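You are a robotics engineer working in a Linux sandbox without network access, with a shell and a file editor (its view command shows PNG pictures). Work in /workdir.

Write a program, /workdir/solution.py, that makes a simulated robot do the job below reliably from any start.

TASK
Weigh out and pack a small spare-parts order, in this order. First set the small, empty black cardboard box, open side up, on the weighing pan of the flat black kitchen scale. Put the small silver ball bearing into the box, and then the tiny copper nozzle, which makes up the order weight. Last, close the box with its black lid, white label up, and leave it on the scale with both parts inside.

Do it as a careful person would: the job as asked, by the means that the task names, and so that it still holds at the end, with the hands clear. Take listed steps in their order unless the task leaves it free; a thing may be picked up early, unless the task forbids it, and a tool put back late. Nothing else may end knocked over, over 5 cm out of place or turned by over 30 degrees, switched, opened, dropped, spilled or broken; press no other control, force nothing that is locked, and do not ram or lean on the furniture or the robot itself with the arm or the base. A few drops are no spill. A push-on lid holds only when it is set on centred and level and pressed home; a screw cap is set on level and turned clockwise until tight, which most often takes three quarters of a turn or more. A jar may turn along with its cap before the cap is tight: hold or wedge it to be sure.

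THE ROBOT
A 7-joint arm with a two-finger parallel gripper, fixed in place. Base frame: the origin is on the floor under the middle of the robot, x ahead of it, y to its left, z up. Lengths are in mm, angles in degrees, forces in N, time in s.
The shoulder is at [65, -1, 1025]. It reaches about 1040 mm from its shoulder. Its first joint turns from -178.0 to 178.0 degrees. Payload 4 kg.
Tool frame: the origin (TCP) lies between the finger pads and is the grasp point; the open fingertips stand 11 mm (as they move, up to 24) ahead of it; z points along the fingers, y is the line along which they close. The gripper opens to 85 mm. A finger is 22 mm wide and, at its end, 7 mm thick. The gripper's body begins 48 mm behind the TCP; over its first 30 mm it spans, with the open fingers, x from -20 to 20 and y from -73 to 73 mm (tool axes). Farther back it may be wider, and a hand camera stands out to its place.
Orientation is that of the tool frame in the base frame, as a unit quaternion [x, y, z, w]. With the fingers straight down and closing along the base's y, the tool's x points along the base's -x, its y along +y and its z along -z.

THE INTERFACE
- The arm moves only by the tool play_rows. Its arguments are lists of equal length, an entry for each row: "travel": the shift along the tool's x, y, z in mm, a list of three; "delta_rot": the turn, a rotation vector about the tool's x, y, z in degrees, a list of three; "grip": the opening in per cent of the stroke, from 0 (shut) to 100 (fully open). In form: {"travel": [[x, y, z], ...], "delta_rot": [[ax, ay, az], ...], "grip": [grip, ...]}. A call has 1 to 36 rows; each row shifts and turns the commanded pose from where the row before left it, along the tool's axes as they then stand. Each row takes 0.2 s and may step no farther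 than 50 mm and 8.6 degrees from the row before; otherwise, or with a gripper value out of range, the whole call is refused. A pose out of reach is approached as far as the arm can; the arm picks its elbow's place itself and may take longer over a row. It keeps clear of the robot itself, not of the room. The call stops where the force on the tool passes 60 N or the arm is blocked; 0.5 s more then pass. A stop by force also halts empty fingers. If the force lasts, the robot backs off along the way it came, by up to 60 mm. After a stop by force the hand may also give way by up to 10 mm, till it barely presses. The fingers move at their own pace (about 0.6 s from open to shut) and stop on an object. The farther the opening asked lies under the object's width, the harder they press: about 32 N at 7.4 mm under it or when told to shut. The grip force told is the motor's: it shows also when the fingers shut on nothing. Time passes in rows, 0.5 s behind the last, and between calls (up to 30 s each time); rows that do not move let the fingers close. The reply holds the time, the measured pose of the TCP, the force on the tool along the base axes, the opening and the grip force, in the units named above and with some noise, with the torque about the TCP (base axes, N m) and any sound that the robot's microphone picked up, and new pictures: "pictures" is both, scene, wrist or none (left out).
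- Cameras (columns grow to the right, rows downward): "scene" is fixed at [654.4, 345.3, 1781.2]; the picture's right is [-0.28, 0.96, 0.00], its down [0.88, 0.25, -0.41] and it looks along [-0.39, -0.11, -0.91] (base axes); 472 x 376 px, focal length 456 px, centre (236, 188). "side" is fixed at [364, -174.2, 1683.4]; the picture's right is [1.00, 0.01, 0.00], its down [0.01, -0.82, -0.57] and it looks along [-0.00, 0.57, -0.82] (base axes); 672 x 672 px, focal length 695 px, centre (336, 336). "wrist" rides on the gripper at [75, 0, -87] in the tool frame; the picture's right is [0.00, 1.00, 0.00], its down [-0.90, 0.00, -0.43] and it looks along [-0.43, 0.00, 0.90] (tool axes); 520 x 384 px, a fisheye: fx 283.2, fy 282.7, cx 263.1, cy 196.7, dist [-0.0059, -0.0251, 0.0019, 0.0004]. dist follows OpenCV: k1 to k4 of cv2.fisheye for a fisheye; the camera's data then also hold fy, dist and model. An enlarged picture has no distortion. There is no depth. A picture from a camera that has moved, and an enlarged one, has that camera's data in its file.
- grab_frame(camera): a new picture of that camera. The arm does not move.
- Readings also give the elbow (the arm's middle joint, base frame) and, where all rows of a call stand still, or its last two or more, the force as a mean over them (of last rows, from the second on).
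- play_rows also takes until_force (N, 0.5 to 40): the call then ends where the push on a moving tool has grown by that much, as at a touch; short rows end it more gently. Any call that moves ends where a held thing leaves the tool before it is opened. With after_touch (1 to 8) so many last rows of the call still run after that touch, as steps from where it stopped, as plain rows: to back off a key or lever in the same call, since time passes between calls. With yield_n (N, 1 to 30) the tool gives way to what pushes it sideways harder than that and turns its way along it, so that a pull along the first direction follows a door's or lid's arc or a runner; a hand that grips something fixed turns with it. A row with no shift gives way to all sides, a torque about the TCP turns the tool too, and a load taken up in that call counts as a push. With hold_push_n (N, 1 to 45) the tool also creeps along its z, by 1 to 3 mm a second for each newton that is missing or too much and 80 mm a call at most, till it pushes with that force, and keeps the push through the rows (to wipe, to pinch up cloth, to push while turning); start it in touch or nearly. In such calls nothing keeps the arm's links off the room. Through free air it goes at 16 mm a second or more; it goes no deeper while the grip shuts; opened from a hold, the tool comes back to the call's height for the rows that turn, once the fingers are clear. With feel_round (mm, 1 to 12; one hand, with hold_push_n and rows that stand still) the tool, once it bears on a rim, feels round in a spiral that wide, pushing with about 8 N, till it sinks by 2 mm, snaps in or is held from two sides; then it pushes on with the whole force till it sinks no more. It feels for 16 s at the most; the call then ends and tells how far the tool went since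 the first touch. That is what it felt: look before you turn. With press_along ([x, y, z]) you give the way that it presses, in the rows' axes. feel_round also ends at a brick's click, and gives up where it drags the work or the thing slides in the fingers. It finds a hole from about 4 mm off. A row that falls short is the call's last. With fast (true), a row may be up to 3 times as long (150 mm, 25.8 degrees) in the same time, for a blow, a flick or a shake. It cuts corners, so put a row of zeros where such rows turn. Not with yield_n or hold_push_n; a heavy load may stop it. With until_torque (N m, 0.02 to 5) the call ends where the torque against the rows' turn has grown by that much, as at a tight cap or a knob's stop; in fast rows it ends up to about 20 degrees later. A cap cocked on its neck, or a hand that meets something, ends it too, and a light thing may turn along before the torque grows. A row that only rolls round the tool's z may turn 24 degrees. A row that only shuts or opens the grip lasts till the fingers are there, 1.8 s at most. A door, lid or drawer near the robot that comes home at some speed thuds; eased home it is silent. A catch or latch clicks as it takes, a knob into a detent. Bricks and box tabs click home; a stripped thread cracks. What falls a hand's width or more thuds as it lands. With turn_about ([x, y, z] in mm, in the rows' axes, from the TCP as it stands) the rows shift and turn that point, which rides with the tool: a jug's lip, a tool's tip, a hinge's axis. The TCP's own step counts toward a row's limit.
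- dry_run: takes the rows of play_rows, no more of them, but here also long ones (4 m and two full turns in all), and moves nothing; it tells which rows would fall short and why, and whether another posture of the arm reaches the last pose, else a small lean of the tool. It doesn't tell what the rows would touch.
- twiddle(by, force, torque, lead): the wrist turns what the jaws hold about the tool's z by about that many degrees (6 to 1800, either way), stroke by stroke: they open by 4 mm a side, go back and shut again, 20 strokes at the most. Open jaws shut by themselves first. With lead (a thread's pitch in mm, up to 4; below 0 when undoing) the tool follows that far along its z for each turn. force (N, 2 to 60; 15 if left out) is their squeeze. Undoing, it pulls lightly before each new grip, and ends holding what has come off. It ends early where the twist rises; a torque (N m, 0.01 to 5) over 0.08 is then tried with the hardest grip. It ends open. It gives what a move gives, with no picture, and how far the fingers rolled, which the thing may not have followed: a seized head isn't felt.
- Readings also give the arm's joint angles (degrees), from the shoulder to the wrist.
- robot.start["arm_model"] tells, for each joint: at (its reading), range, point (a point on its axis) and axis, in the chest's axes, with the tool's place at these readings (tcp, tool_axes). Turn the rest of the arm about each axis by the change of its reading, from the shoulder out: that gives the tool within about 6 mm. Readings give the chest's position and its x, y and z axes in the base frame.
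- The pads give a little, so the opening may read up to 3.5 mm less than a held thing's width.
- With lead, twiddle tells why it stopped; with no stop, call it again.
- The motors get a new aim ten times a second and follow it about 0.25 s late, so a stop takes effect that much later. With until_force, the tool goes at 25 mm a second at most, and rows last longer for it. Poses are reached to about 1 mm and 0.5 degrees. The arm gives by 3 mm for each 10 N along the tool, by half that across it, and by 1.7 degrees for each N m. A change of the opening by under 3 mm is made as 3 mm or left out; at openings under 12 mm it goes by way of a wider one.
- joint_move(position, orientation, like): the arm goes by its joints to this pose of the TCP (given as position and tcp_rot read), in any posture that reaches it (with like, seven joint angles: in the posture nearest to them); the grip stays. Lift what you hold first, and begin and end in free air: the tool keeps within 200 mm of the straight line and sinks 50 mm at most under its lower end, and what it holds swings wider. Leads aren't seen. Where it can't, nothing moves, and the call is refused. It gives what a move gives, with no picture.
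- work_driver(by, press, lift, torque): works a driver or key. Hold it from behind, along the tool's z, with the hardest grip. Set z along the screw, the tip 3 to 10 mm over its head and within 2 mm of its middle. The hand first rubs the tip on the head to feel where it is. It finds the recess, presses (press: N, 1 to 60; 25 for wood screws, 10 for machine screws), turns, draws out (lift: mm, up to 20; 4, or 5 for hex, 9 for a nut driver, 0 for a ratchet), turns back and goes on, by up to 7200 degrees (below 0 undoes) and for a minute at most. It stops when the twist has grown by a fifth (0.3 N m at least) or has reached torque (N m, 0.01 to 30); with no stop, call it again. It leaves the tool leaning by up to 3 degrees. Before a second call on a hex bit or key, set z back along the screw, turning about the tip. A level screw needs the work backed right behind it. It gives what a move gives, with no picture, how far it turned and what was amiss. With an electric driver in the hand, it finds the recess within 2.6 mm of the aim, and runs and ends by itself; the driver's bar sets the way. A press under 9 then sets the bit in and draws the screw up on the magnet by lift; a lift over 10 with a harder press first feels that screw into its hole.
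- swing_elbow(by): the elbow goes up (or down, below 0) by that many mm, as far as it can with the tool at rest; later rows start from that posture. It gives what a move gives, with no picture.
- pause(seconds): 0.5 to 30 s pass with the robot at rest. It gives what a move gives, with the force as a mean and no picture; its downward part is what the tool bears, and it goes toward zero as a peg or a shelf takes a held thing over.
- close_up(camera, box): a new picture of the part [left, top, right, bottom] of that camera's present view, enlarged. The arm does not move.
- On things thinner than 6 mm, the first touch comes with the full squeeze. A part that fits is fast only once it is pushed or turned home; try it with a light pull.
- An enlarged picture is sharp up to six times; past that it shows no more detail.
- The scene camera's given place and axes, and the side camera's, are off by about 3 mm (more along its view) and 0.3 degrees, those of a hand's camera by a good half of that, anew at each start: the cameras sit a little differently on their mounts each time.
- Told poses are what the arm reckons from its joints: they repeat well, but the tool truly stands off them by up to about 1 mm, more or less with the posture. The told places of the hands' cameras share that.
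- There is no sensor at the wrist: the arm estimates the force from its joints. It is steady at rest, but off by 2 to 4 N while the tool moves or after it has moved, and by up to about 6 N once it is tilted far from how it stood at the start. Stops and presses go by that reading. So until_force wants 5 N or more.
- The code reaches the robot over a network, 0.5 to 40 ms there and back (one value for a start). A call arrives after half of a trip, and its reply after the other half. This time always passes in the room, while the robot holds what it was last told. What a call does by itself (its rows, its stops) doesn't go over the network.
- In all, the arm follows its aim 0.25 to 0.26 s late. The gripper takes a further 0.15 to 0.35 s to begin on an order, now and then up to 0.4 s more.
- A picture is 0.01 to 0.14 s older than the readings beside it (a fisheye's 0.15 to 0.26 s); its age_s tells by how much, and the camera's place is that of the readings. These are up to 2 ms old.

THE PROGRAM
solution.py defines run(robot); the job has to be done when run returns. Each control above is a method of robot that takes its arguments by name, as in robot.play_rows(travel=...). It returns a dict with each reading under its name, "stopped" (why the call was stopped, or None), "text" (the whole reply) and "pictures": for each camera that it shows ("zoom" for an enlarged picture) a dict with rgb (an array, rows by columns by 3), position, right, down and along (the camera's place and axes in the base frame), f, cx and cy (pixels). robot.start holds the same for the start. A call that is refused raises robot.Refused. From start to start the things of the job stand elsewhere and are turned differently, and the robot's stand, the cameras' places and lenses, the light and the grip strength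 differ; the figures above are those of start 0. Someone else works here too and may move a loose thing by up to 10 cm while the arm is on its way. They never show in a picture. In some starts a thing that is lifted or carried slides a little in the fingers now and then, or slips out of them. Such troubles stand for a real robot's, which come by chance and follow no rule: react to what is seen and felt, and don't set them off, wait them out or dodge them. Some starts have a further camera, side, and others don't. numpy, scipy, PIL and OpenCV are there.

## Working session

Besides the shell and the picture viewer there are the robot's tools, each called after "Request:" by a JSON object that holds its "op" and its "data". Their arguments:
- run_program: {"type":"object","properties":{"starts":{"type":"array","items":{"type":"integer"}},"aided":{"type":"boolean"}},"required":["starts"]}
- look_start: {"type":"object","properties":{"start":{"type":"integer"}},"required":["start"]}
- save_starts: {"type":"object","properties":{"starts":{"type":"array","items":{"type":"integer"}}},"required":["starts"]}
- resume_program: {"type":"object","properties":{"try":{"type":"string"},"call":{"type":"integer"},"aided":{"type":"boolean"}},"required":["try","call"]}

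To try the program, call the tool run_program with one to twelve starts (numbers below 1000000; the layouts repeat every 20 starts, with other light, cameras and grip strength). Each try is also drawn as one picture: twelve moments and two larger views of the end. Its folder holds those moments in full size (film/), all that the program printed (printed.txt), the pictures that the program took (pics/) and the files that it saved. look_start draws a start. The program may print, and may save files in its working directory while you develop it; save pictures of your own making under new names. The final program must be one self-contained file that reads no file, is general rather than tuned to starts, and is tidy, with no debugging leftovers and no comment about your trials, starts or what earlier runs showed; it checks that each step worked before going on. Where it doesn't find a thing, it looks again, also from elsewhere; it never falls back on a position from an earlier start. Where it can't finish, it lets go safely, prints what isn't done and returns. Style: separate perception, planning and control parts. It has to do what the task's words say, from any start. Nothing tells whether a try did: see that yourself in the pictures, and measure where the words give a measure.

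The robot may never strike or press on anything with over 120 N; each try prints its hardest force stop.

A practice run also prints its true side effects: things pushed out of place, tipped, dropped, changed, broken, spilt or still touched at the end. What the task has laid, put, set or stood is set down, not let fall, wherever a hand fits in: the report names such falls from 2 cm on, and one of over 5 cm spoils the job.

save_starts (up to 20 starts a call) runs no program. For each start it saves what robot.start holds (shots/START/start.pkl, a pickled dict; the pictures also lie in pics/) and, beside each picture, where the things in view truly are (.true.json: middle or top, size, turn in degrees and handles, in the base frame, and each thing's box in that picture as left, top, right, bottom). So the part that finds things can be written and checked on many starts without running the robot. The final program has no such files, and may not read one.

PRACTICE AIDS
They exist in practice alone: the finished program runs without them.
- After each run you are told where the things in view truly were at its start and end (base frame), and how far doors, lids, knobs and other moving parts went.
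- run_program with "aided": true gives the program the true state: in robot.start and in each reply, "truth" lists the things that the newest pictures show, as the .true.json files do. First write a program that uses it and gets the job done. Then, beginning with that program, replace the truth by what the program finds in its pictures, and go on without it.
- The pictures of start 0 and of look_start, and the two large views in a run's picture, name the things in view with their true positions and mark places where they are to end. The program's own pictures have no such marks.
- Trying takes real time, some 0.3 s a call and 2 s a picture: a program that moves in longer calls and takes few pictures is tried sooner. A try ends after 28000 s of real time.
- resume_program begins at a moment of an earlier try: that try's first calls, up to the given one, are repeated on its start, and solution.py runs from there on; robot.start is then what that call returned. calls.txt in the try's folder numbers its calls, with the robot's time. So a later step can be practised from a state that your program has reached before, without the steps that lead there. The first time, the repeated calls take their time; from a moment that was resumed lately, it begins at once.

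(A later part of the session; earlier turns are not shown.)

Request:
{"op": "run_program", "data": {"starts": [11,16,2,3,4,5,7,8], "aided": true}}

```text
start 11: the program ran to its end; ended at 196 s after 166 calls; force stops 0; side effects: none; picture: runs/015_start11/film.png
truly, at the start (base frame, mm): nozzle box middle [586.0, 282.0, 887.0], turned -180.0 degrees; kitchen scale pan top [408.0, 579.0, 898.0], turned -45.0 degrees; ball bearing middle [647.0, 316.0, 883.0], turned 146.0 degrees; copper nozzle middle [239.0, 475.0, 886.0], turned -58.0 degrees; nozzle box lid middle [635.0, 211.0, 886.0], turned -151.0 degrees; kitchen scale tare button middle [374.0, 466.0, 899.0], slid to -0.0 (shut 0.0, open 2.0); kitchen scale middle [396.0, 566.0, 889.0], turned -45.0 degrees
truly, at the end (base frame, mm): nozzle box middle [410.0, 584.0, 905.0], turned -135.0 degrees; kitchen scale pan top [408.0, 579.0, 898.0], turned -45.0 degrees; ball bearing middle [410.0, 579.0, 903.0], turned -110.0 degrees; copper nozzle middle [419.0, 596.0, 906.0], turned -75.0 degrees; nozzle box lid middle [411.0, 584.0, 908.0], turned -135.0 degrees; kitchen scale middle [396.0, 566.0, 889.0], turned -45.0 degrees; kitchen scale tare button middle [374.0, 466.0, 899.0], slid to -0.0 (shut 0.0, open 2.0); frame corner screw middle [316.0, 772.0, 902.0], turned to 0.0 degrees (shut 0.0, open 1440.0); frame corner middle [354.0, 779.0, 889.0], turned -45.0 degrees; steel parts dish middle [686.0, 566.0, 901.0], turned -45.0 degrees; orange test cube middle [664.0, 714.0, 890.0], turned 5.0 degrees; white test cube middle [705.0, 692.0, 890.0], turned -20.0 degrees; blue test cube middle [724.0, 651.0, 890.0], turned -45.0 degrees; glass wash jar middle [226.0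, 891.0, 925.0], turned -45.0 degrees; filament dryer dial middle [476.0, 943.0, 923.0], turned to 0.0 degrees (shut 0.0, open 180.0); spares case latch middle [768.0, 372.0, 965.0], slid to 0.0 (shut 0.0, open 26.0)
truly, parts that move: kitchen scale tare button slides from 0 (shut) to 2 (open) mm: -0 at the start, -0 to -0 on the way, -0 at the end; spares case latch slides from 0 (shut) to 26 (open) mm: 0 at the start, 0 to 0 on the way, 0 at the end; spares case lid turns from 0 (shut) to 96 (open) degrees: -0 at the start, -0 to -0 on the way, -0 at the end; frame corner screw turns from 0 (shut) to 1440 (open) degrees: 0 at the start, 0 to 0 on the way, 0 at the end; filament dryer dial turns from 0 (shut) to 180 (open) degrees: 0 at the start, 0 to 0 on the way, 0 at the end; printer door turns from 0 (shut) to 100 (open) degrees: 57.1 at the start, 57.1 to 57.1 on the way, 57.1 at the end
Trying again: the thing slipped out of the fingers.
Trying again: the thing slipped out of the fingers.
Done: the box stands closed on the scale with the bearing and the nozzle in it.

start 16: the program ran to its end; ended at 294 s after 255 calls; force stops 0; side effects: none; picture: runs/015_start16/film.png
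truly, at the start (base frame, mm): nozzle box middle [553.0, 392.0, 887.0], turned 161.0 degrees; kitchen scale pan top [373.0, 472.0, 898.0], turned -45.0 degrees; ball bearing middle [597.0, 339.0, 883.0], turned -130.0 degrees; copper nozzle middle [503.0, 146.0, 886.0], turned 160.0 degrees; nozzle box lid middle [264.0, 320.0, 886.0], turned 1.0 degrees; kitchen scale tare button middle [339.0, 360.0, 899.0], slid to -0.0 (shut 0.0, open 2.0); kitchen scale middle [361.0, 460.0, 889.0], turned -45.0 degrees
truly, at the end (base frame, mm): nozzle box middle [374.0, 472.0, 905.0], turned -135.0 degrees; kitchen scale pan top [373.0, 472.0, 898.0], turned -45.0 degrees; ball bearing middle [375.0, 467.0, 903.0], turned -19.0 degrees; copper nozzle middle [378.0, 467.0, 910.0], turned 91.0 degrees; nozzle box lid middle [264.0, 320.0, 886.0], turned 1.0 degrees; kitchen scale middle [361.0, 460.0, 889.0], turned -45.0 degrees; kitchen scale tare button middle [339.0, 360.0, 899.0], slid to -0.0 (shut 0.0, open 2.0); frame corner screw middle [281.0, 666.0, 902.0], turned to 0.0 degrees (shut 0.0, open 1440.0); frame corner middle [319.0, 673.0, 889.0], turned -45.0 degrees; steel parts dish middle [651.0, 460.0, 901.0], turned -45.0 degrees; orange test cube middle [629.0, 608.0, 890.0], turned 5.0 degrees; glass wash jar middle [191.0, 785.0, 925.0], turned -45.0 degrees; filament dryer cord middle [614.0, 742.0, 891.0]; filament dryer dial middle [441.0, 837.0, 923.0], turned to 0.0 degrees (shut 0.0, open 180.0); spares case latch middle [733.0, 266.0, 965.0], slid to 0.0 (shut 0.0, open 26.0); filament dryer plug middle [631.0, 800.0, 925.0], turned 45.0 degrees
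truly, parts that move: kitchen scale tare button slides from 0 (shut) to 2 (open) mm: -0 at the start, -0 to -0 on the way, -0 at the end; spares case latch slides from 0 (shut) to 26 (open) mm: 0 at the start, 0 to 0 on the way, 0 at the end; spares case lid turns from 0 (shut) to 96 (open) degrees: -0 at the start, -0 to -0 on the way, -0 at the end; frame corner screw turns from 0 (shut) to 1440 (open) degrees: 0 at the start, 0 to 0 on the way, 0 at the end; filament dryer dial turns from 0 (shut) to 180 (open) degrees: 0 at the start, 0 to 0 on the way, 0 at the end; printer door turns from 0 (shut) to 100 (open) degrees: 57.1 at the start, 57.1 to 57.1 on the way, 57.1 at the end; printer menu dial turns from 0 (shut) to 240 (open) degrees: 0 at the start, 0 to 0 on the way, 0 at the end
Trying again: the box has moved.
Trying again: injected ('nozzle', 'bearing', 0, 0, 0).
Trying again: the fingers met something on the way to the nozzle.
Trying again: the fingers met something on the way to the nozzle.
Trying again: the fingers met something on the way to the nozzle.
Trying again: the fingers met something on the way to the nozzle.
Trying again: the fingers met something on the way to the nozzle.
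Trying again: the fingers met something on the way to the nozzle.
Trying again: the fingers met something on the way to the nozzle.
Trying again: the fingers met something on the way to the nozzle.
Trying again: the fingers met something on the way to the nozzle.
Trying again: the fingers met something on the way to the nozzle.
Trying again: the fingers met something on the way to the nozzle.
Not done: the nozzle is not in the box, and the box is open (too many setbacks).

start 2: the program ran to its end; ended at 168 s after 144 calls; force stops 0; side effects: none; picture: runs/015_start2/film.png
truly, at the start (base frame, mm): nozzle box middle [543.0, 83.0, 887.0], turned -39.0 degrees; kitchen scale pan top [409.0, 437.0, 898.0], turned -45.0 degrees; ball bearing middle [605.0, 322.0, 883.0], turned 165.0 degrees; copper nozzle middle [245.0, 334.0, 886.0], turned -156.0 degrees; nozzle box lid middle [409.0, 164.0, 886.0], turned 74.0 degrees; kitchen scale tare button middle [374.0, 325.0, 899.0], slid to -0.0 (shut 0.0, open 2.0)
truly, at the end (base frame, mm): nozzle box middle [408.0, 440.0, 905.0], turned 45.0 degrees; kitchen scale pan top [409.0, 437.0, 898.0], turned -45.0 degrees; ball bearing middle [409.0, 435.0, 903.0], turned 145.0 degrees; copper nozzle middle [416.0, 451.0, 906.0], turned -170.0 degrees; nozzle box lid middle [407.0, 440.0, 908.0], turned 45.0 degrees; kitchen scale middle [396.0, 424.0, 889.0], turned -45.0 degrees; kitchen scale tare button middle [374.0, 325.0, 899.0], slid to -0.0 (shut 0.0, open 2.0); frame corner screw middle [317.0, 631.0, 902.0], turned to 0.0 degrees (shut 0.0, open 1440.0); frame corner middle [354.0, 637.0, 889.0], turned -45.0 degrees; steel parts dish middle [686.0, 424.0, 901.0], turned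 -45.0 degrees; orange test cube middle [665.0, 573.0, 890.0], turned 5.0 degrees; white test cube middle [706.0, 550.0, 890.0], turned -20.0 degrees; blue test cube middle [724.0, 509.0, 890.0], turned -45.0 degrees; glass wash jar middle [226.0, 750.0, 925.0], turned -45.0 degrees; filament dryer dial middle [477.0, 802.0, 923.0], turned to 0.0 degrees (shut 0.0, open 180.0); spares case latch middle [768.0, 230.0, 965.0], slid to 0.0 (shut 0.0, open 26.0)
truly, parts that move: kitchen scale tare button slides from 0 (shut) to 2 (open) mm: -0 at the start, -0 to -0 on the way, -0 at the end; spares case latch slides from 0 (shut) to 26 (open) mm: 0 at the start, 0 to 0 on the way, 0 at the end; spares case lid turns from 0 (shut) to 96 (open) degrees: -0 at the start, -0 to -0 on the way, -0 at the end; frame corner screw turns from 0 (shut) to 1440 (open) degrees: 0 at the start, 0 to 0 on the way, 0 at the end; filament dryer dial turns from 0 (shut) to 180 (open) degrees: 0 at the start, 0 to 0 on the way, 0 at the end
Trying again: injected ('bearing', 'box', -27, 0, 0).
Done: the box stands closed on the scale with the bearing and the nozzle in it.

start 3: the program ran to its end; ended at 170 s after 143 calls; force stops 0; side effects: none; picture: runs/015_start3/film.png
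truly, at the start (base frame, mm): nozzle box middle [486.0, 372.0, 887.0], turned 155.0 degrees; kitchen scale pan top [444.0, 543.0, 898.0], turned -45.0 degrees; ball bearing middle [515.0, 310.0, 883.0], turned -47.0 degrees; copper nozzle middle [558.0, 501.0, 886.0], turned -29.0 degrees; nozzle box lid middle [616.0, 256.0, 886.0], turned 81.0 degrees; kitchen scale tare button middle [409.0, 431.0, 899.0], slid to -0.0 (shut 0.0, open 2.0); kitchen scale middle [431.0, 531.0, 889.0], turned -45.0 degrees
truly, at the end (base frame, mm): nozzle box middle [444.0, 548.0, 905.0], turned -135.0 degrees; kitchen scale pan top [444.0, 543.0, 898.0], turned -45.0 degrees; ball bearing middle [446.0, 542.0, 903.0], turned 93.0 degrees; copper nozzle middle [451.0, 559.0, 906.0], turned -75.0 degrees; nozzle box lid middle [444.0, 548.0, 908.0], turned 45.0 degrees; kitchen scale middle [431.0, 531.0, 889.0], turned -45.0 degrees; kitchen scale tare button middle [409.0, 431.0, 899.0], slid to -0.0 (shut 0.0, open 2.0); frame corner screw middle [352.0, 737.0, 902.0], turned to 0.0 degrees (shut 0.0, open 1440.0); frame corner middle [389.0, 744.0, 889.0], turned -45.0 degrees; steel parts dish middle [721.0, 531.0, 901.0], turned -45.0 degrees; orange test cube middle [700.0, 679.0, 890.0], turned 5.0 degrees; white test cube middle [741.0, 656.0, 890.0], turned -20.0 degrees; blue test cube middle [759.0, 615.0, 890.0], turned -45.0 degrees; glass wash jar middle [261.0, 856.0, 925.0], turned -45.0 degrees; filament dryer dial middle [512.0, 908.0, 923.0], turned to 0.0 degrees (shut 0.0, open 180.0); spares case latch middle [803.0, 337.0, 965.0], slid to 0.0 (shut 0.0, open 26.0)
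truly, parts that move: kitchen scale tare button slides from 0 (shut) to 2 (open) mm: -0 at the start, -0 to -0 on the way, -0 at the end; spares case lid turns from 0 (shut) to 96 (open) degrees: -0 at the start, -0 to -0 on the way, -0 at the end; spares case latch slides from 0 (shut) to 26 (open) mm: 0 at the start, 0 to 0 on the way, 0 at the end; frame corner screw turns from 0 (shut) to 1440 (open) degrees: 0 at the start, 0 to 0 on the way, 0 at the end; filament dryer dial turns from 0 (shut) to 180 (open) degrees: 0 at the start, 0 to 0 on the way, 0 at the end
Trying again: injected ('bearing', 'box', 0, 21, 0).
Done: the box stands closed on the scale with the bearing and the nozzle in it.

start 4: the program ran to its end; ended at 168 s after 141 calls; force stops 0; side effects: none; picture: runs/015_start4/film.png
truly, at the start (base frame, mm): nozzle box middle [641.0, 82.0, 887.0], turned 173.0 degrees; kitchen scale pan top [444.0, 473.0, 898.0], turned -45.0 degrees; ball bearing middle [525.0, 359.0, 883.0], turned 149.0 degrees; copper nozzle middle [438.0, 284.0, 886.0], turned 18.0 degrees; nozzle box lid middle [620.0, 352.0, 886.0], turned -37.0 degrees; kitchen scale tare button middle [409.0, 360.0, 899.0], slid to -0.0 (shut 0.0, open 2.0); kitchen scale middle [431.0, 460.0, 889.0], turned -45.0 degrees
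truly, at the end (base frame, mm): nozzle box middle [442.0, 471.0, 905.0], turned -135.0 degrees; kitchen scale pan top [444.0, 473.0, 898.0], turned -45.0 degrees; ball bearing middle [443.0, 465.0, 903.0], turned -91.0 degrees; copper nozzle middle [451.0, 481.0, 906.0], turned 25.0 degrees; nozzle box lid middle [443.0, 471.0, 908.0], turned 45.0 degrees; kitchen scale middle [431.0, 460.0, 889.0], turned -45.0 degrees; kitchen scale tare button middle [409.0, 360.0, 899.0], slid to -0.0 (shut 0.0, open 2.0); frame corner screw middle [352.0, 666.0, 902.0], turned to 0.0 degrees (shut 0.0, open 1440.0); frame corner middle [390.0, 673.0, 889.0], turned -45.0 degrees; steel parts dish middle [721.0, 460.0, 901.0], turned -45.0 degrees; orange test cube middle [700.0, 608.0, 890.0], turned 5.0 degrees; white test cube middle [741.0, 586.0, 890.0], turned -20.0 degrees; blue test cube middle [759.0, 545.0, 890.0], turned -45.0 degrees; glass wash jar middle [261.0, 785.0, 925.0], turned -45.0 degrees; filament dryer dial middle [512.0, 837.0, 923.0], turned to 0.0 degrees (shut 0.0, open 180.0); spares case latch middle [803.0, 266.0, 965.0], slid to 0.0 (shut 0.0, open 26.0)
truly, parts that move: kitchen scale tare button slides from 0 (shut) to 2 (open) mm: -0 at the start, -0 to -0 on the way, -0 at the end; spares case latch slides from 0 (shut) to 26 (open) mm: 0 at the start, 0 to 0 on the way, 0 at the end; spares case lid turns from 0 (shut) to 96 (open) degrees: -0 at the start, -0 to -0 on the way, -0 at the end; frame corner screw turns from 0 (shut) to 1440 (open) degrees: 0 at the start, 0 to 0 on the way, 0 at the end; filament dryer dial turns from 0 (shut) to 180 (open) degrees: 0 at the start, 0 to 0 on the way, 0 at the end
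Trying again: injected ('bearing', 'box', 3, -24, 0).
Done: the box stands closed on the scale with the bearing and the nozzle in it.

start 5: the program ran to its end; ended at 187 s after 166 calls; force stops 0; side effects: none; picture: runs/015_start5/film.png
truly, at the start (base frame, mm): nozzle box middle [570.0, 445.0, 887.0], turned 61.0 degrees; kitchen scale pan top [409.0, 508.0, 898.0], turned -45.0 degrees; ball bearing middle [404.0, 312.0, 883.0], turned -51.0 degrees; copper nozzle middle [556.0, 147.0, 886.0], turned -97.0 degrees; nozzle box lid middle [477.0, 202.0, 886.0], turned 71.0 degrees; kitchen scale tare button middle [374.0, 395.0, 899.0], slid to -0.0 (shut 0.0, open 2.0); kitchen scale middle [396.0, 495.0, 889.0], turned -45.0 degrees
truly, at the end (base frame, mm): nozzle box middle [405.0, 509.0, 905.0], turned 44.0 degrees; kitchen scale pan top [409.0, 508.0, 898.0], turned -45.0 degrees; ball bearing middle [405.0, 504.0, 903.0], turned 115.0 degrees; copper nozzle middle [415.0, 518.0, 906.0], turned -76.0 degrees; nozzle box lid middle [405.0, 510.0, 908.0], turned 44.0 degrees; kitchen scale middle [396.0, 495.0, 889.0], turned -45.0 degrees; kitchen scale tare button middle [374.0, 395.0, 899.0], slid to -0.0 (shut 0.0, open 2.0); frame corner screw middle [317.0, 702.0, 902.0], turned to 0.0 degrees (shut 0.0, open 1440.0); frame corner middle [354.0, 708.0, 889.0], turned -45.0 degrees; steel parts dish middle [686.0, 495.0, 901.0], turned -45.0 degrees; orange test cube middle [664.0, 644.0, 890.0], turned 5.0 degrees; white test cube middle [705.0, 621.0, 890.0], turned -20.0 degrees; blue test cube middle [724.0, 580.0, 890.0], turned -45.0 degrees; glass wash jar middle [226.0, 820.0, 925.0], turned -45.0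 degrees; filament dryer dial middle [476.0, 873.0, 923.0], turned to 0.0 degrees (shut 0.0, open 180.0); spares case latch middle [768.0, 301.0, 965.0], slid to 0.0 (shut 0.0, open 26.0)
truly, parts that move: kitchen scale tare button slides from 0 (shut) to 2 (open) mm: -0 at the start, -0 to -0 on the way, -0 at the end; spares case latch slides from 0 (shut) to 26 (open) mm: 0 at the start, 0 to 0 on the way, 0 at the end; spares case lid turns from 0 (shut) to 96 (open) degrees: -0 at the start, -0 to -0 on the way, -0 at the end; frame corner screw turns from 0 (shut) to 1440 (open) degrees: 0 at the start, 0 to 0 on the way, 0 at the end; filament dryer dial turns from 0 (shut) to 180 (open) degrees: 0 at the start, 0 to 0 on the way, 0 at the end
Trying again: the bearing has moved.
Trying again: injected ('bearing', 'scale', 10, -88, 0).
Done: the box stands closed on the scale with the bearing and the nozzle in it.

start 7: the program ran to its end; ended at 286 s after 227 calls; force stops 0; side effects: none; picture: runs/015_start7/film.png
truly, at the start (base frame, mm): nozzle box middle [610.0, 458.0, 887.0], turned 167.0 degrees; kitchen scale pan top [444.0, 543.0, 898.0], turned -45.0 degrees; ball bearing middle [684.0, 169.0, 883.0], turned -69.0 degrees; copper nozzle middle [624.0, 335.0, 886.0], turned 78.0 degrees; nozzle box lid middle [402.0, 313.0, 886.0], turned 7.0 degrees
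truly, at the end (base frame, mm): nozzle box middle [444.0, 544.0, 905.0], turned -135.0 degrees; kitchen scale pan top [444.0, 543.0, 898.0], turned -45.0 degrees; ball bearing middle [434.0, 549.0, 910.0], turned 65.0 degrees; copper nozzle middle [624.0, 335.0, 886.0], turned 78.0 degrees; nozzle box lid middle [402.0, 313.0, 886.0], turned 7.0 degrees; kitchen scale middle [431.0, 531.0, 889.0], turned -45.0 degrees; kitchen scale tare button middle [409.0, 431.0, 899.0], slid to -0.0 (shut 0.0, open 2.0); frame corner screw middle [352.0, 737.0, 902.0], turned to 0.0 degrees (shut 0.0, open 1440.0); frame corner middle [389.0, 744.0, 889.0], turned -45.0 degrees; steel parts dish middle [721.0, 531.0, 901.0], turned -45.0 degrees; orange test cube middle [700.0, 679.0, 890.0], turned 5.0 degrees; white test cube middle [741.0, 656.0, 890.0], turned -20.0 degrees; blue test cube middle [759.0, 615.0, 890.0], turned -45.0 degrees; glass wash jar middle [261.0, 856.0, 925.0], turned -45.0 degrees; filament dryer cord middle [684.0, 813.0, 891.0]; filament dryer plug middle [701.0, 871.0, 925.0], turned 45.0 degrees
truly, parts that move: spares case latch slides from 0 (shut) to 26 (open) mm: 0 at the start, 0 to 0 on the way, 0 at the end; spares case lid turns from 0 (shut) to 96 (open) degrees: -0 at the start, -0 to -0 on the way, -0 at the end; kitchen scale tare button slides from 0 (shut) to 2 (open) mm: -0 at the start, -0 to -0 on the way, -0 at the end; frame corner screw turns from 0 (shut) to 1440 (open) degrees: 0 at the start, 0 to 0 on the way, 0 at the end; printer door turns from 0 (shut) to 100 (open) degrees: 57.1 at the start, 57.1 to 57.1 on the way, 57.1 at the end
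Trying again: the bearing has moved.
Trying again: injected ('bearing', 'scale', -112, 10, 0).
Trying again: the fingers met something on the way to the bearing.
Trying again: the fingers met something on the way to the bearing.
Trying again: the fingers met something on the way to the bearing.
Trying again: the fingers met something on the way to the bearing.
Trying again: the fingers met something on the way to the bearing.
Trying again: the fingers met something on the way to the bearing.
Trying again: the fingers met something on the way to the bearing.
Trying again: the fingers met something on the way to the bearing.
Trying again: the fingers met something on the way to the bearing.
Trying again: the fingers met something on the way to the bearing.
Trying again: the fingers met something on the way to the bearing.
Not done: the bearing is not in the box, and the box is open (too many setbacks).

start 8: the program ran to its end; ended at 183 s after 151 calls; force stops 0; side effects: none; picture: runs/015_start8/film.png
truly, at the start (base frame, mm): nozzle box middle [497.0, 91.0, 887.0], turned -137.0 degrees; kitchen scale pan top [373.0, 472.0, 898.0], turned -45.0 degrees; ball bearing middle [542.0, 253.0, 883.0], turned 99.0 degrees; copper nozzle middle [569.0, 160.0, 886.0], turned 166.0 degrees; nozzle box lid middle [709.0, 127.0, 886.0], turned 150.0 degrees; spares case latch middle [733.0, 266.0, 965.0], slid to 0.0 (shut 0.0, open 26.0); spares case lid middle [805.0, 278.0, 977.0], turned to -0.0 degrees (shut 0.0, open 96.0); kitchen scale tare button middle [339.0, 360.0, 899.0], slid to -0.0 (shut 0.0, open 2.0); spares case middle [803.0, 278.0, 924.0], turned -80.0 degrees; steel parts dish middle [651.0, 460.0, 901.0], turned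 -45.0 degrees; kitchen scale middle [361.0, 460.0, 889.0], turned -45.0 degrees
truly, at the end (base frame, mm): nozzle box middle [373.0, 477.0, 905.0], turned -135.0 degrees; kitchen scale pan top [373.0, 472.0, 898.0], turned -45.0 degrees; ball bearing middle [374.0, 472.0, 903.0], turned -98.0 degrees; copper nozzle middle [380.0, 490.0, 906.0], turned -173.0 degrees; nozzle box lid middle [373.0, 477.0, 908.0], turned -135.0 degrees; kitchen scale middle [361.0, 460.0, 889.0], turned -45.0 degrees; kitchen scale tare button middle [339.0, 360.0, 899.0], slid to -0.0 (shut 0.0, open 2.0); frame corner screw middle [281.0, 666.0, 902.0], turned to 0.0 degrees (shut 0.0, open 1440.0); frame corner middle [319.0, 673.0, 889.0], turned -45.0 degrees; steel parts dish middle [651.0, 460.0, 901.0], turned -45.0 degrees; orange test cube middle [629.0, 608.0, 890.0], turned 5.0 degrees; white test cube middle [670.0, 585.0, 890.0], turned -20.0 degrees; blue test cube middle [689.0, 544.0, 890.0], turned -45.0 degrees; glass wash jar middle [191.0, 785.0, 925.0], turned -45.0 degrees; filament dryer dial middle [441.0, 837.0, 923.0], turned to 0.0 degrees (shut 0.0, open 180.0); spares case latch middle [733.0, 266.0, 965.0], slid to 0.0 (shut 0.0, open 26.0)
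truly, parts that move: spares case latch slides from 0 (shut) to 26 (open) mm: 0 at the start, 0 to 0 on the way, 0 at the end; spares case lid turns from 0 (shut) to 96 (open) degrees: -0 at the start, -0 to -0 on the way, -0 at the end; kitchen scale tare button slides from 0 (shut) to 2 (open) mm: -0 at the start, -0 to -0 on the way, -0 at the end; frame corner screw turns from 0 (shut) to 1440 (open) degrees: 0 at the start, 0 to 0 on the way, 0 at the end; printer door turns from 0 (shut) to 100 (open) degrees: 57.1 at the start, 57.1 to 57.1 on the way, 57.1 at the end; printer menu dial turns from 0 (shut) to 240 (open) degrees: 0 at the start, 0 to 0 on the way, 0 at the end; filament dryer dial turns from 0 (shut) to 180 (open) degrees: 0 at the start, 0 to 0 on the way, 0 at the end
Trying again: injected ('bearing', 'box', -20, -15, 0).
Done: the box stands closed on the scale with the bearing and the nozzle in it.
```

```bash
cd /workdir; awk '/INJECTED/{f=1} f' runs/015_start7/log.txt | grep -v '^fit_box\|close n0\|find( box\|locate( box\|find_scale' | cut -c1-210 | head -62
```

```text
INJECTED ('bearing', 'scale', -112, 10, 0)
bring_to_box( plan) RAISED Setback injected ('bearing', 'scale', -112, 10, 0) TRUE [443.0, 544.0, 905.0] y-135.0 t0 foot898.0
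   #70 play_ n1 [341.8 457.5 950.0 y60.0 t0.5] w26.8/0.1 F[-1.2, 3.6, 1.4] j3=-20.8 j4=75.0 t89.8  
   #71 play_ n4 [342.1 457.2 992.3 y60.0 t0.5] w26.8/0.0 F[-0.1, 3.0, 1.1] j3=-21.2 j4=70.1 t91.2  
let_go() -> None 0.0s
   #72 play_ n5 [425.5 518.7 1028.3 y54.9 t25.3] w85.2/0.0 F[-0.4, 2.8, 0.2] j3=-19.4 j4=77.1 t92.7  
contents( V30) -> {} 0.0s
next_step() -> <lambda> 1.1s
   #76 play_ n5 [326.4 431.0 1027.6 y58.4 t25.3] w85.2/0.1 F[-0.3, 2.8, 1.5] j3=-23.4 j4=101.6 t95.4  
find( bearing V31 [341.7 457.7 925.5] 16 True) -> 0.94[342.1 457.0 887.9 y-20.6 t63.0] 0.1s TRUE [340.0, 456.0, 891.0] y-36.0 t64 foot877.0
find( bearing V32 [342.1 457.  887.9] 12) -> 1.00[341.4 457.6 889.4 y-21.0 t63.6] 0.2s TRUE [340.0, 456.0, 891.0] y-36.0 t64 foot877.0
locate( bearing) -> ([341.4 457.6 889.4 y-21.0 t63.6],V31) 0.3s TRUE [340.0, 456.0, 891.0] y-36.0 t64 foot877.0
plan_grip(bearing [339.2 455.4 879.6 y-134.9 t0.0] arr(1767, 3) 879.40 () True ([683.2 169.2 907.0 y15.0 t0.0])) -> grip[6.0 -0.0 25.8 y180.0 t0.0]w22.0 0.0s TRUE [340.0, 456.0, 891.0] y-36.0 t64 foot877.0
   #79 play_ n6 [334.3 450.4 946.0 y44.9 t0.3] w34.5/0.1 F[-1.9, 1.2, 1.6] j3=-19.3 j4=77.0 t97.6  
   #80 play_ n3 [335.2 450.7 925.0 y44.9 t0.3] w34.5/0.1 F[0.6, 1.8, 0.6] j3=-19.0 j4=78.9 t98.8  
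   #81 play_ n5 [335.4 450.8 904.5 y44.9 t0.3] w34.5/0.1 F[0.0, 2.3, 2.0] j3=-18.6 j4=80.7 t100.3  
   #82 play_ n1 [335.4 450.7 904.6 y44.9 t0.3] w21.5/26.1 F[0.0, 2.5, 1.9] j3=-18.6 j4=80.7 t102.2  
pick( bearing) -> None 0.5s TRUE [341.0, 456.0, 892.0] y-35.0 t64 foot877.0
plan_drop(bearing grip[6.0 -0.0 25.8 y180.0 t0.0]w22.0 [442.2 543.6 896.9 y44.9 t0.0] ()) -> [441.2 540.4 931.7 y134.9 t0.0] 0.0s TRUE [341.0, 456.0, 892.0] y-35.0 t64 foot877.0
   #83 play_ n4 [335.2 450.5 946.1 y44.9 t0.3] w21.5/25.7 F[-1.7, 0.9, -0.9] j3=-19.1 j4=76.8 t103.5  
plan_detour([339.2 455.4 920.9] [488.1 497.5 920.9]  arr(551, 551)) -> [409.6 490.9 920.9] 0.0s
   #84 play_ n4 [405.5 486.1 946.2 y44.9 t0.3] w21.5/26.7 F[-1.2, 0.7, -1.2] j3=-17.6 j4=58.9 t105.0  
   #85 play_ n13 [493.4 492.4 946.0 y134.6 t0.1] w21.5/26.3 F[-0.1, 3.0, 1.2] j3=-32.9 j4=37.2 t108.1  
confirm( box V33 [442.2 543.6 896.9 y44.9 t0.0] 30) -> [443.5 543.4 896.6 y44.7 t0.0] 0.2s TRUE [443.0, 544.0, 905.0] y-135.0 t0 foot898.0
contents( V33) -> {} 0.0s
bring_to_box( plan) -> None 0.4s TRUE [443.0, 544.0, 905.0] y-135.0 t0 foot898.0
plan_drop(bearing grip[6.0 -0.0 25.8 y180.0 t0.0]w22.0 [443.5 543.4 896.6 y44.7 t0.0] ()) -> [442.4 540.2 931.4 y134.7 t0.0] 0.0s TRUE [488.0, 497.0, 934.0] y55.0 t64 foot919.0
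   #87 play_ n4 [442.3 540.2 948.4 y134.6 t0.1] w21.5/25.7 F[-1.2, 3.2, 0.9] j3=-32.2 j4=34.1 t109.7  
   #88 play_ n2 [443.5 539.5 944.3 y134.6 t0.1] w21.5/26.0 F[-0.1, 2.5, 1.4] j3=-32.1 j4=34.5 t110.6  
   #89 play_ n2 [441.5 540.1 945.4 y134.6 t0.1] w21.5/26.5 F[0.3, 3.1, 0.0] j3=-32.2 j4=34.7 t111.6  
   #90 play_ n2 [443.0 539.9 945.7 y135.1 t0.1] w21.5/26.0 F[-0.2, 2.7, 0.0] j3=-32.2 j4=34.5 t112.5  
   #92 play_ n10 [442.9 540.2 931.4 y135.1 t0.1] w21.5/26.5 F[0.3, 1.7, 1.6] j3=-32.1 j4=36.6 t115.2  
   #93 play_ n1 [442.8 540.2 931.5 y135.1 t0.1] w24.5/0.1 F[0.2, 1.8, 1.8] j3=-32.1 j4=36.6 t116.6  
   #94 play_ n4 [442.7 540.6 973.6 y135.1 t0.1] w24.5/0.0 F[-0.8, 2.3, -1.5] j3=-31.7 j4=28.6 t118.0  
   #95 play_ n15 [425.1 518.7 1027.7 y55.2 t25.6] w85.2/0.1 F[-0.4, 4.1, 1.2] j3=-21.3 j4=77.5 t121.5  
contents( V37) -> {} 0.0s
next_step() -> <lambda> 1.4s
   #99 play_ n2 [425.6 516.0 1029.3 y54.7 t25.6] w85.2/0.0 F[-0.1, 2.4, 1.5] j3=-21.1 j4=77.7 t124.0  
find( bearing V38 [442.8 540.2 906.8] 16 True) -> 0.95[431.8 549.0 904.5 y8.4 t42.0] 0.4s TRUE [434.0, 548.0, 910.0] y67.0 t42 foot897.0
find( bearing V39 [431.8 549.  904.5] 12) -> 1.00[437.4 543.3 901.8 y5.4 t34.3] 0.0s TRUE [434.0, 548.0, 910.0] y67.0 t42 foot897.0
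locate( bearing) -> ([437.4 543.3 901.8 y5.4 t34.3],V38) 0.5s TRUE [434.0, 548.0, 910.0] y67.0 t42 foot897.0
plan_grip(bearing [436.0 544.7 895.6 y134.5 t0.0] arr(2703, 3) 897.40 () True ([683.2 169.2 907.0 y15.0 t0.0])) -> grip[-6.0 0.0 27.6 y0.0 t0.0]w22.0 0.0s TRUE [434.0, 548.0, 910.0] y67.0 t42 foot897.0
   #102 play_ n15 [440.2 540.5 965.9 y134.7 t0.3] w34.5/0.1 F[0.2, 1.8, 1.5] j3=-33.1 j4=32.2 t128.2  
   #103 play_ n3 [440.6 540.6 943.2 y134.6 t0.3] w34.5/0.0 F[-0.6, 0.5, 1.5] j3=-33.0 j4=36.1 t129.3  
   #104 play_ n5 [440.2 540.9 935.8 y134.6 t0.2] w34.5/1.0 F[-0.4, 0.7, 2.7] j3=-32.8 j4=37.0 t131.0 stopped in row 5: the force on the tool changed by 
pick( bearing) RAISED Setback the fingers met something on the way to the bearing TRUE [434.0, 548.0, 910.0] y67.0 t42 foot897.0
   #105 play_ n4 [440.2 540.5 976.6 y134.6 t0.3] w34.5/0.1 F[-0.3, 3.3, 0.0] j3=-32.5 j4=29.9 t132.3  
let_go() -> None 0.0s
   #106 play_ n15 [424.7 518.6 1027.8 y55.0 t25.4] w85.2/0.0 F[-0.4, 1.9, 1.2] j3=-19.5 j4=77.4 t135.9  
contents( V42) -> {} 0.0s
next_step() -> <lambda> 1.3s
   #110 play_ n2 [420.5 518.3 1027.4 y55.5 t25.4] w85.2/0.0 F[0.1, 2.1, 0.1] j3=-19.7 j4=78.0 t138.2  
find( bearing V43 [437.4 543.3 901.8] 16 True) -> 0.95[431.3 549.4 906.2 y8.4 t42.0] 0.2s TRUE [434.0, 548.0, 910.0] y67.0 t42 foot897.0
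find( bearing V44 [431.3 549.4 906.2] 12) -> 1.00[437.6 543.1 901.9 y6.5 t37.3] 0.0s TRUE [434.0, 548.0, 910.0] y67.0 t42 foot897.0
locate( bearing) -> ([437.6 543.1 901.9 y6.5 t37.3],V43) 0.3s TRUE [434.0, 548.0, 910.0] y67.0 t42 foot897.0
plan_grip(bearing [436.1 544.6 895.3 y134.8 t0.0] arr(2703, 3) 897.40 () True ([683.2 169.2 907.0 y15.0 t0.0],[440.2 540.4 923.2 y134.5 t0.0])) -> grip[0.0 0.0 28.0 y0.0 t0.0]w22.0 0.0s TRUE [434.0, 548.0, 910.
   #113 play_ n15 [436.1 544.6 963.9 y134.8 t0.0] w33.5/0.0 F[0.5, 0.0, 1.2] j3=-31.8 j4=31.2 t142.2  
   #114 play_ n3 [435.9 543.9 941.9 y134.7 t0.0] w33.5/0.1 F[0.6, 0.1, 1.5] j3=-31.7 j4=35.6 t143.4  
   #115 play_ n2 [436.7 545.0 942.6 y134.7 t0.0] w33.5/0.1 F[0.2, -0.6, 2.1] j3=-31.7 j4=34.8 t144.3  
   #116 play_ n2 [435.6 545.4 943.9 y134.7 t0.0] w33.5/0.1 F[0.2, 0.3, 2.3] j3=-31.7 j4=34.9 t145.2  
   #117 play_ n5 [436.3 544.5 935.7 y134.7 t0.1] w34.0/0.4 F[-1.3, 1.9, 2.8] j3=-31.5 j4=36.0 t146.9 stopped in row 5: the force on the tool changed by 
pick( bearing) RAISED Setback the fingers met something on the way to the bearing TRUE [434.0, 548.0, 910.0] y67.0 t42 foot897.0
```

```bash
cd /workdir; awk '/INJECTED/{f=1} f' runs/015_start16/log.txt | grep -v '^fit_box\|close n0\|find( box\|locate( box\|find_scale' | cut -c1-210 | sed -n '6,24p'; grep -h "RAISED Setback the bearing has" -B1 runs/015_start[57]/log.txt | cut -c1-200
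```

```text
   #100 play_ n15 [356.6 445.2 1027.9 y56.1 t25.7] w84.8/0.0 F[-1.7, -0.5, -1.0] j3=-20.0 j4=97.1 t125.8  
contents( V39) -> {bearing[375.1 466.5 899.0 y44.9 t0.0],nozzle[377.6 466.0 899.0 y-179.8 t0.0]} 0.0s
next_step() -> <lambda> 1.3s
   #104 play_ n2 [353.0 442.3 1027.5 y56.0 t25.5] w84.8/0.1 F[-1.3, 0.2, -0.4] j3=-20.1 j4=97.9 t127.9  
find( nozzle V40 [369.2 468.1 926. ] 16 True) -> 1.00[377.3 466.1 897.5 y178.7 t0.0] 0.0s TRUE [378.0, 466.0, 910.0] y91.0 t57 foot904.0
find( nozzle V41 [377.3 466.1 897.5] 12) -> 1.00[377.1 466.0 897.5 y179.3 t0.0] 0.0s TRUE [378.0, 466.0, 910.0] y91.0 t57 foot904.0
locate( nozzle) -> ([377.1 466.0 897.5 y179.3 t0.0],V40) 0.1s TRUE [378.0, 466.0, 910.0] y91.0 t57 foot904.0
is_lying(V42 (879.46,0.48,0.21) [376.8 466.0 906.0 y179.3 t0.0]) -> True 0.0s
plan_grip(nozzle [376.8 466.0 906.0 y179.3 t0.0] arr(2774, 3) 897.46 () True ([552.9 391.4 906.2 y-19.0 t0.0])) -> grip[-5.0 0.0 26.1 y0.0 t0.0]w8.0 0.0s TRUE [378.0, 466.0, 910.0] y91.0 t57 foot904.0
   #108 play_ n20 [381.9 466.0 972.8 y179.1 t0.5] w20.5/0.1 F[-0.3, 0.1, 0.5] j3=-44.4 j4=64.5 t132.6  
confirm( nozzle V43 [376.8 466.0 906.0 y179.3 t0.0]) -> [375.8 466.8 906.0 y179.3 t0.0] 0.0s TRUE [378.0, 466.0, 910.0] y91.0 t57 foot904.0
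   #110 play_ n3 [381.6 466.5 951.1 y179.0 t0.5] w20.5/0.0 F[-1.2, -0.7, 0.7] j3=-45.2 j4=66.9 t133.8  
   #111 play_ n2 [380.2 466.7 952.1 y179.5 t0.4] w20.5/0.1 F[-1.2, 1.3, 0.2] j3=-45.0 j4=66.3 t134.7  
   #112 play_ n5 [379.8 467.1 936.9 y179.5 t0.4] w20.5/0.7 F[-1.0, -0.2, 4.3] j3=-44.6 j4=67.8 t136.6 stopped in row 5: the force on the tool changed by 
pick( nozzle) RAISED Setback the fingers met something on the way to the nozzle TRUE [378.0, 466.0, 910.0] y91.0 t57 foot904.0
   #113 play_ n4 [380.4 466.8 978.2 y179.5 t0.4] w20.5/0.1 F[-0.2, -0.2, -1.5] j3=-45.2 j4=63.1 t137.9  
let_go() -> None 0.0s
   #114 play_ n20 [357.0 445.9 1028.6 y56.6 t25.4] w85.2/0.1 F[-0.3, 0.5, 0.9] j3=-20.7 j4=96.7 t142.4  
contents( V46) -> {bearing[375.2 466.6 899.0 y44.9 t0.0],nozzle[377.3 466.3 899.0 y178.8 t0.0]} 0.0s
confirm( bearing V19 [403.4 311.8 879.2 y0.0 t0.0]) -> None 0.1s TRUE [446.0, 341.0, 884.0] y-59.0 t0 foot880.0
pick( bearing) RAISED Setback the bearing has moved TRUE [446.0, 341.0, 884.0] y-59.0 t0 foot880.0
--
confirm( bearing V19 [683.2 169.2 880.6 y0.0 t0.0]) -> None 0.1s TRUE [627.0, 185.0, 883.0] y-73.0 t0 foot880.0
pick( bearing) RAISED Setback the bearing has moved TRUE [627.0, 185.0, 883.0] y-73.0 t0 foot880.0
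```

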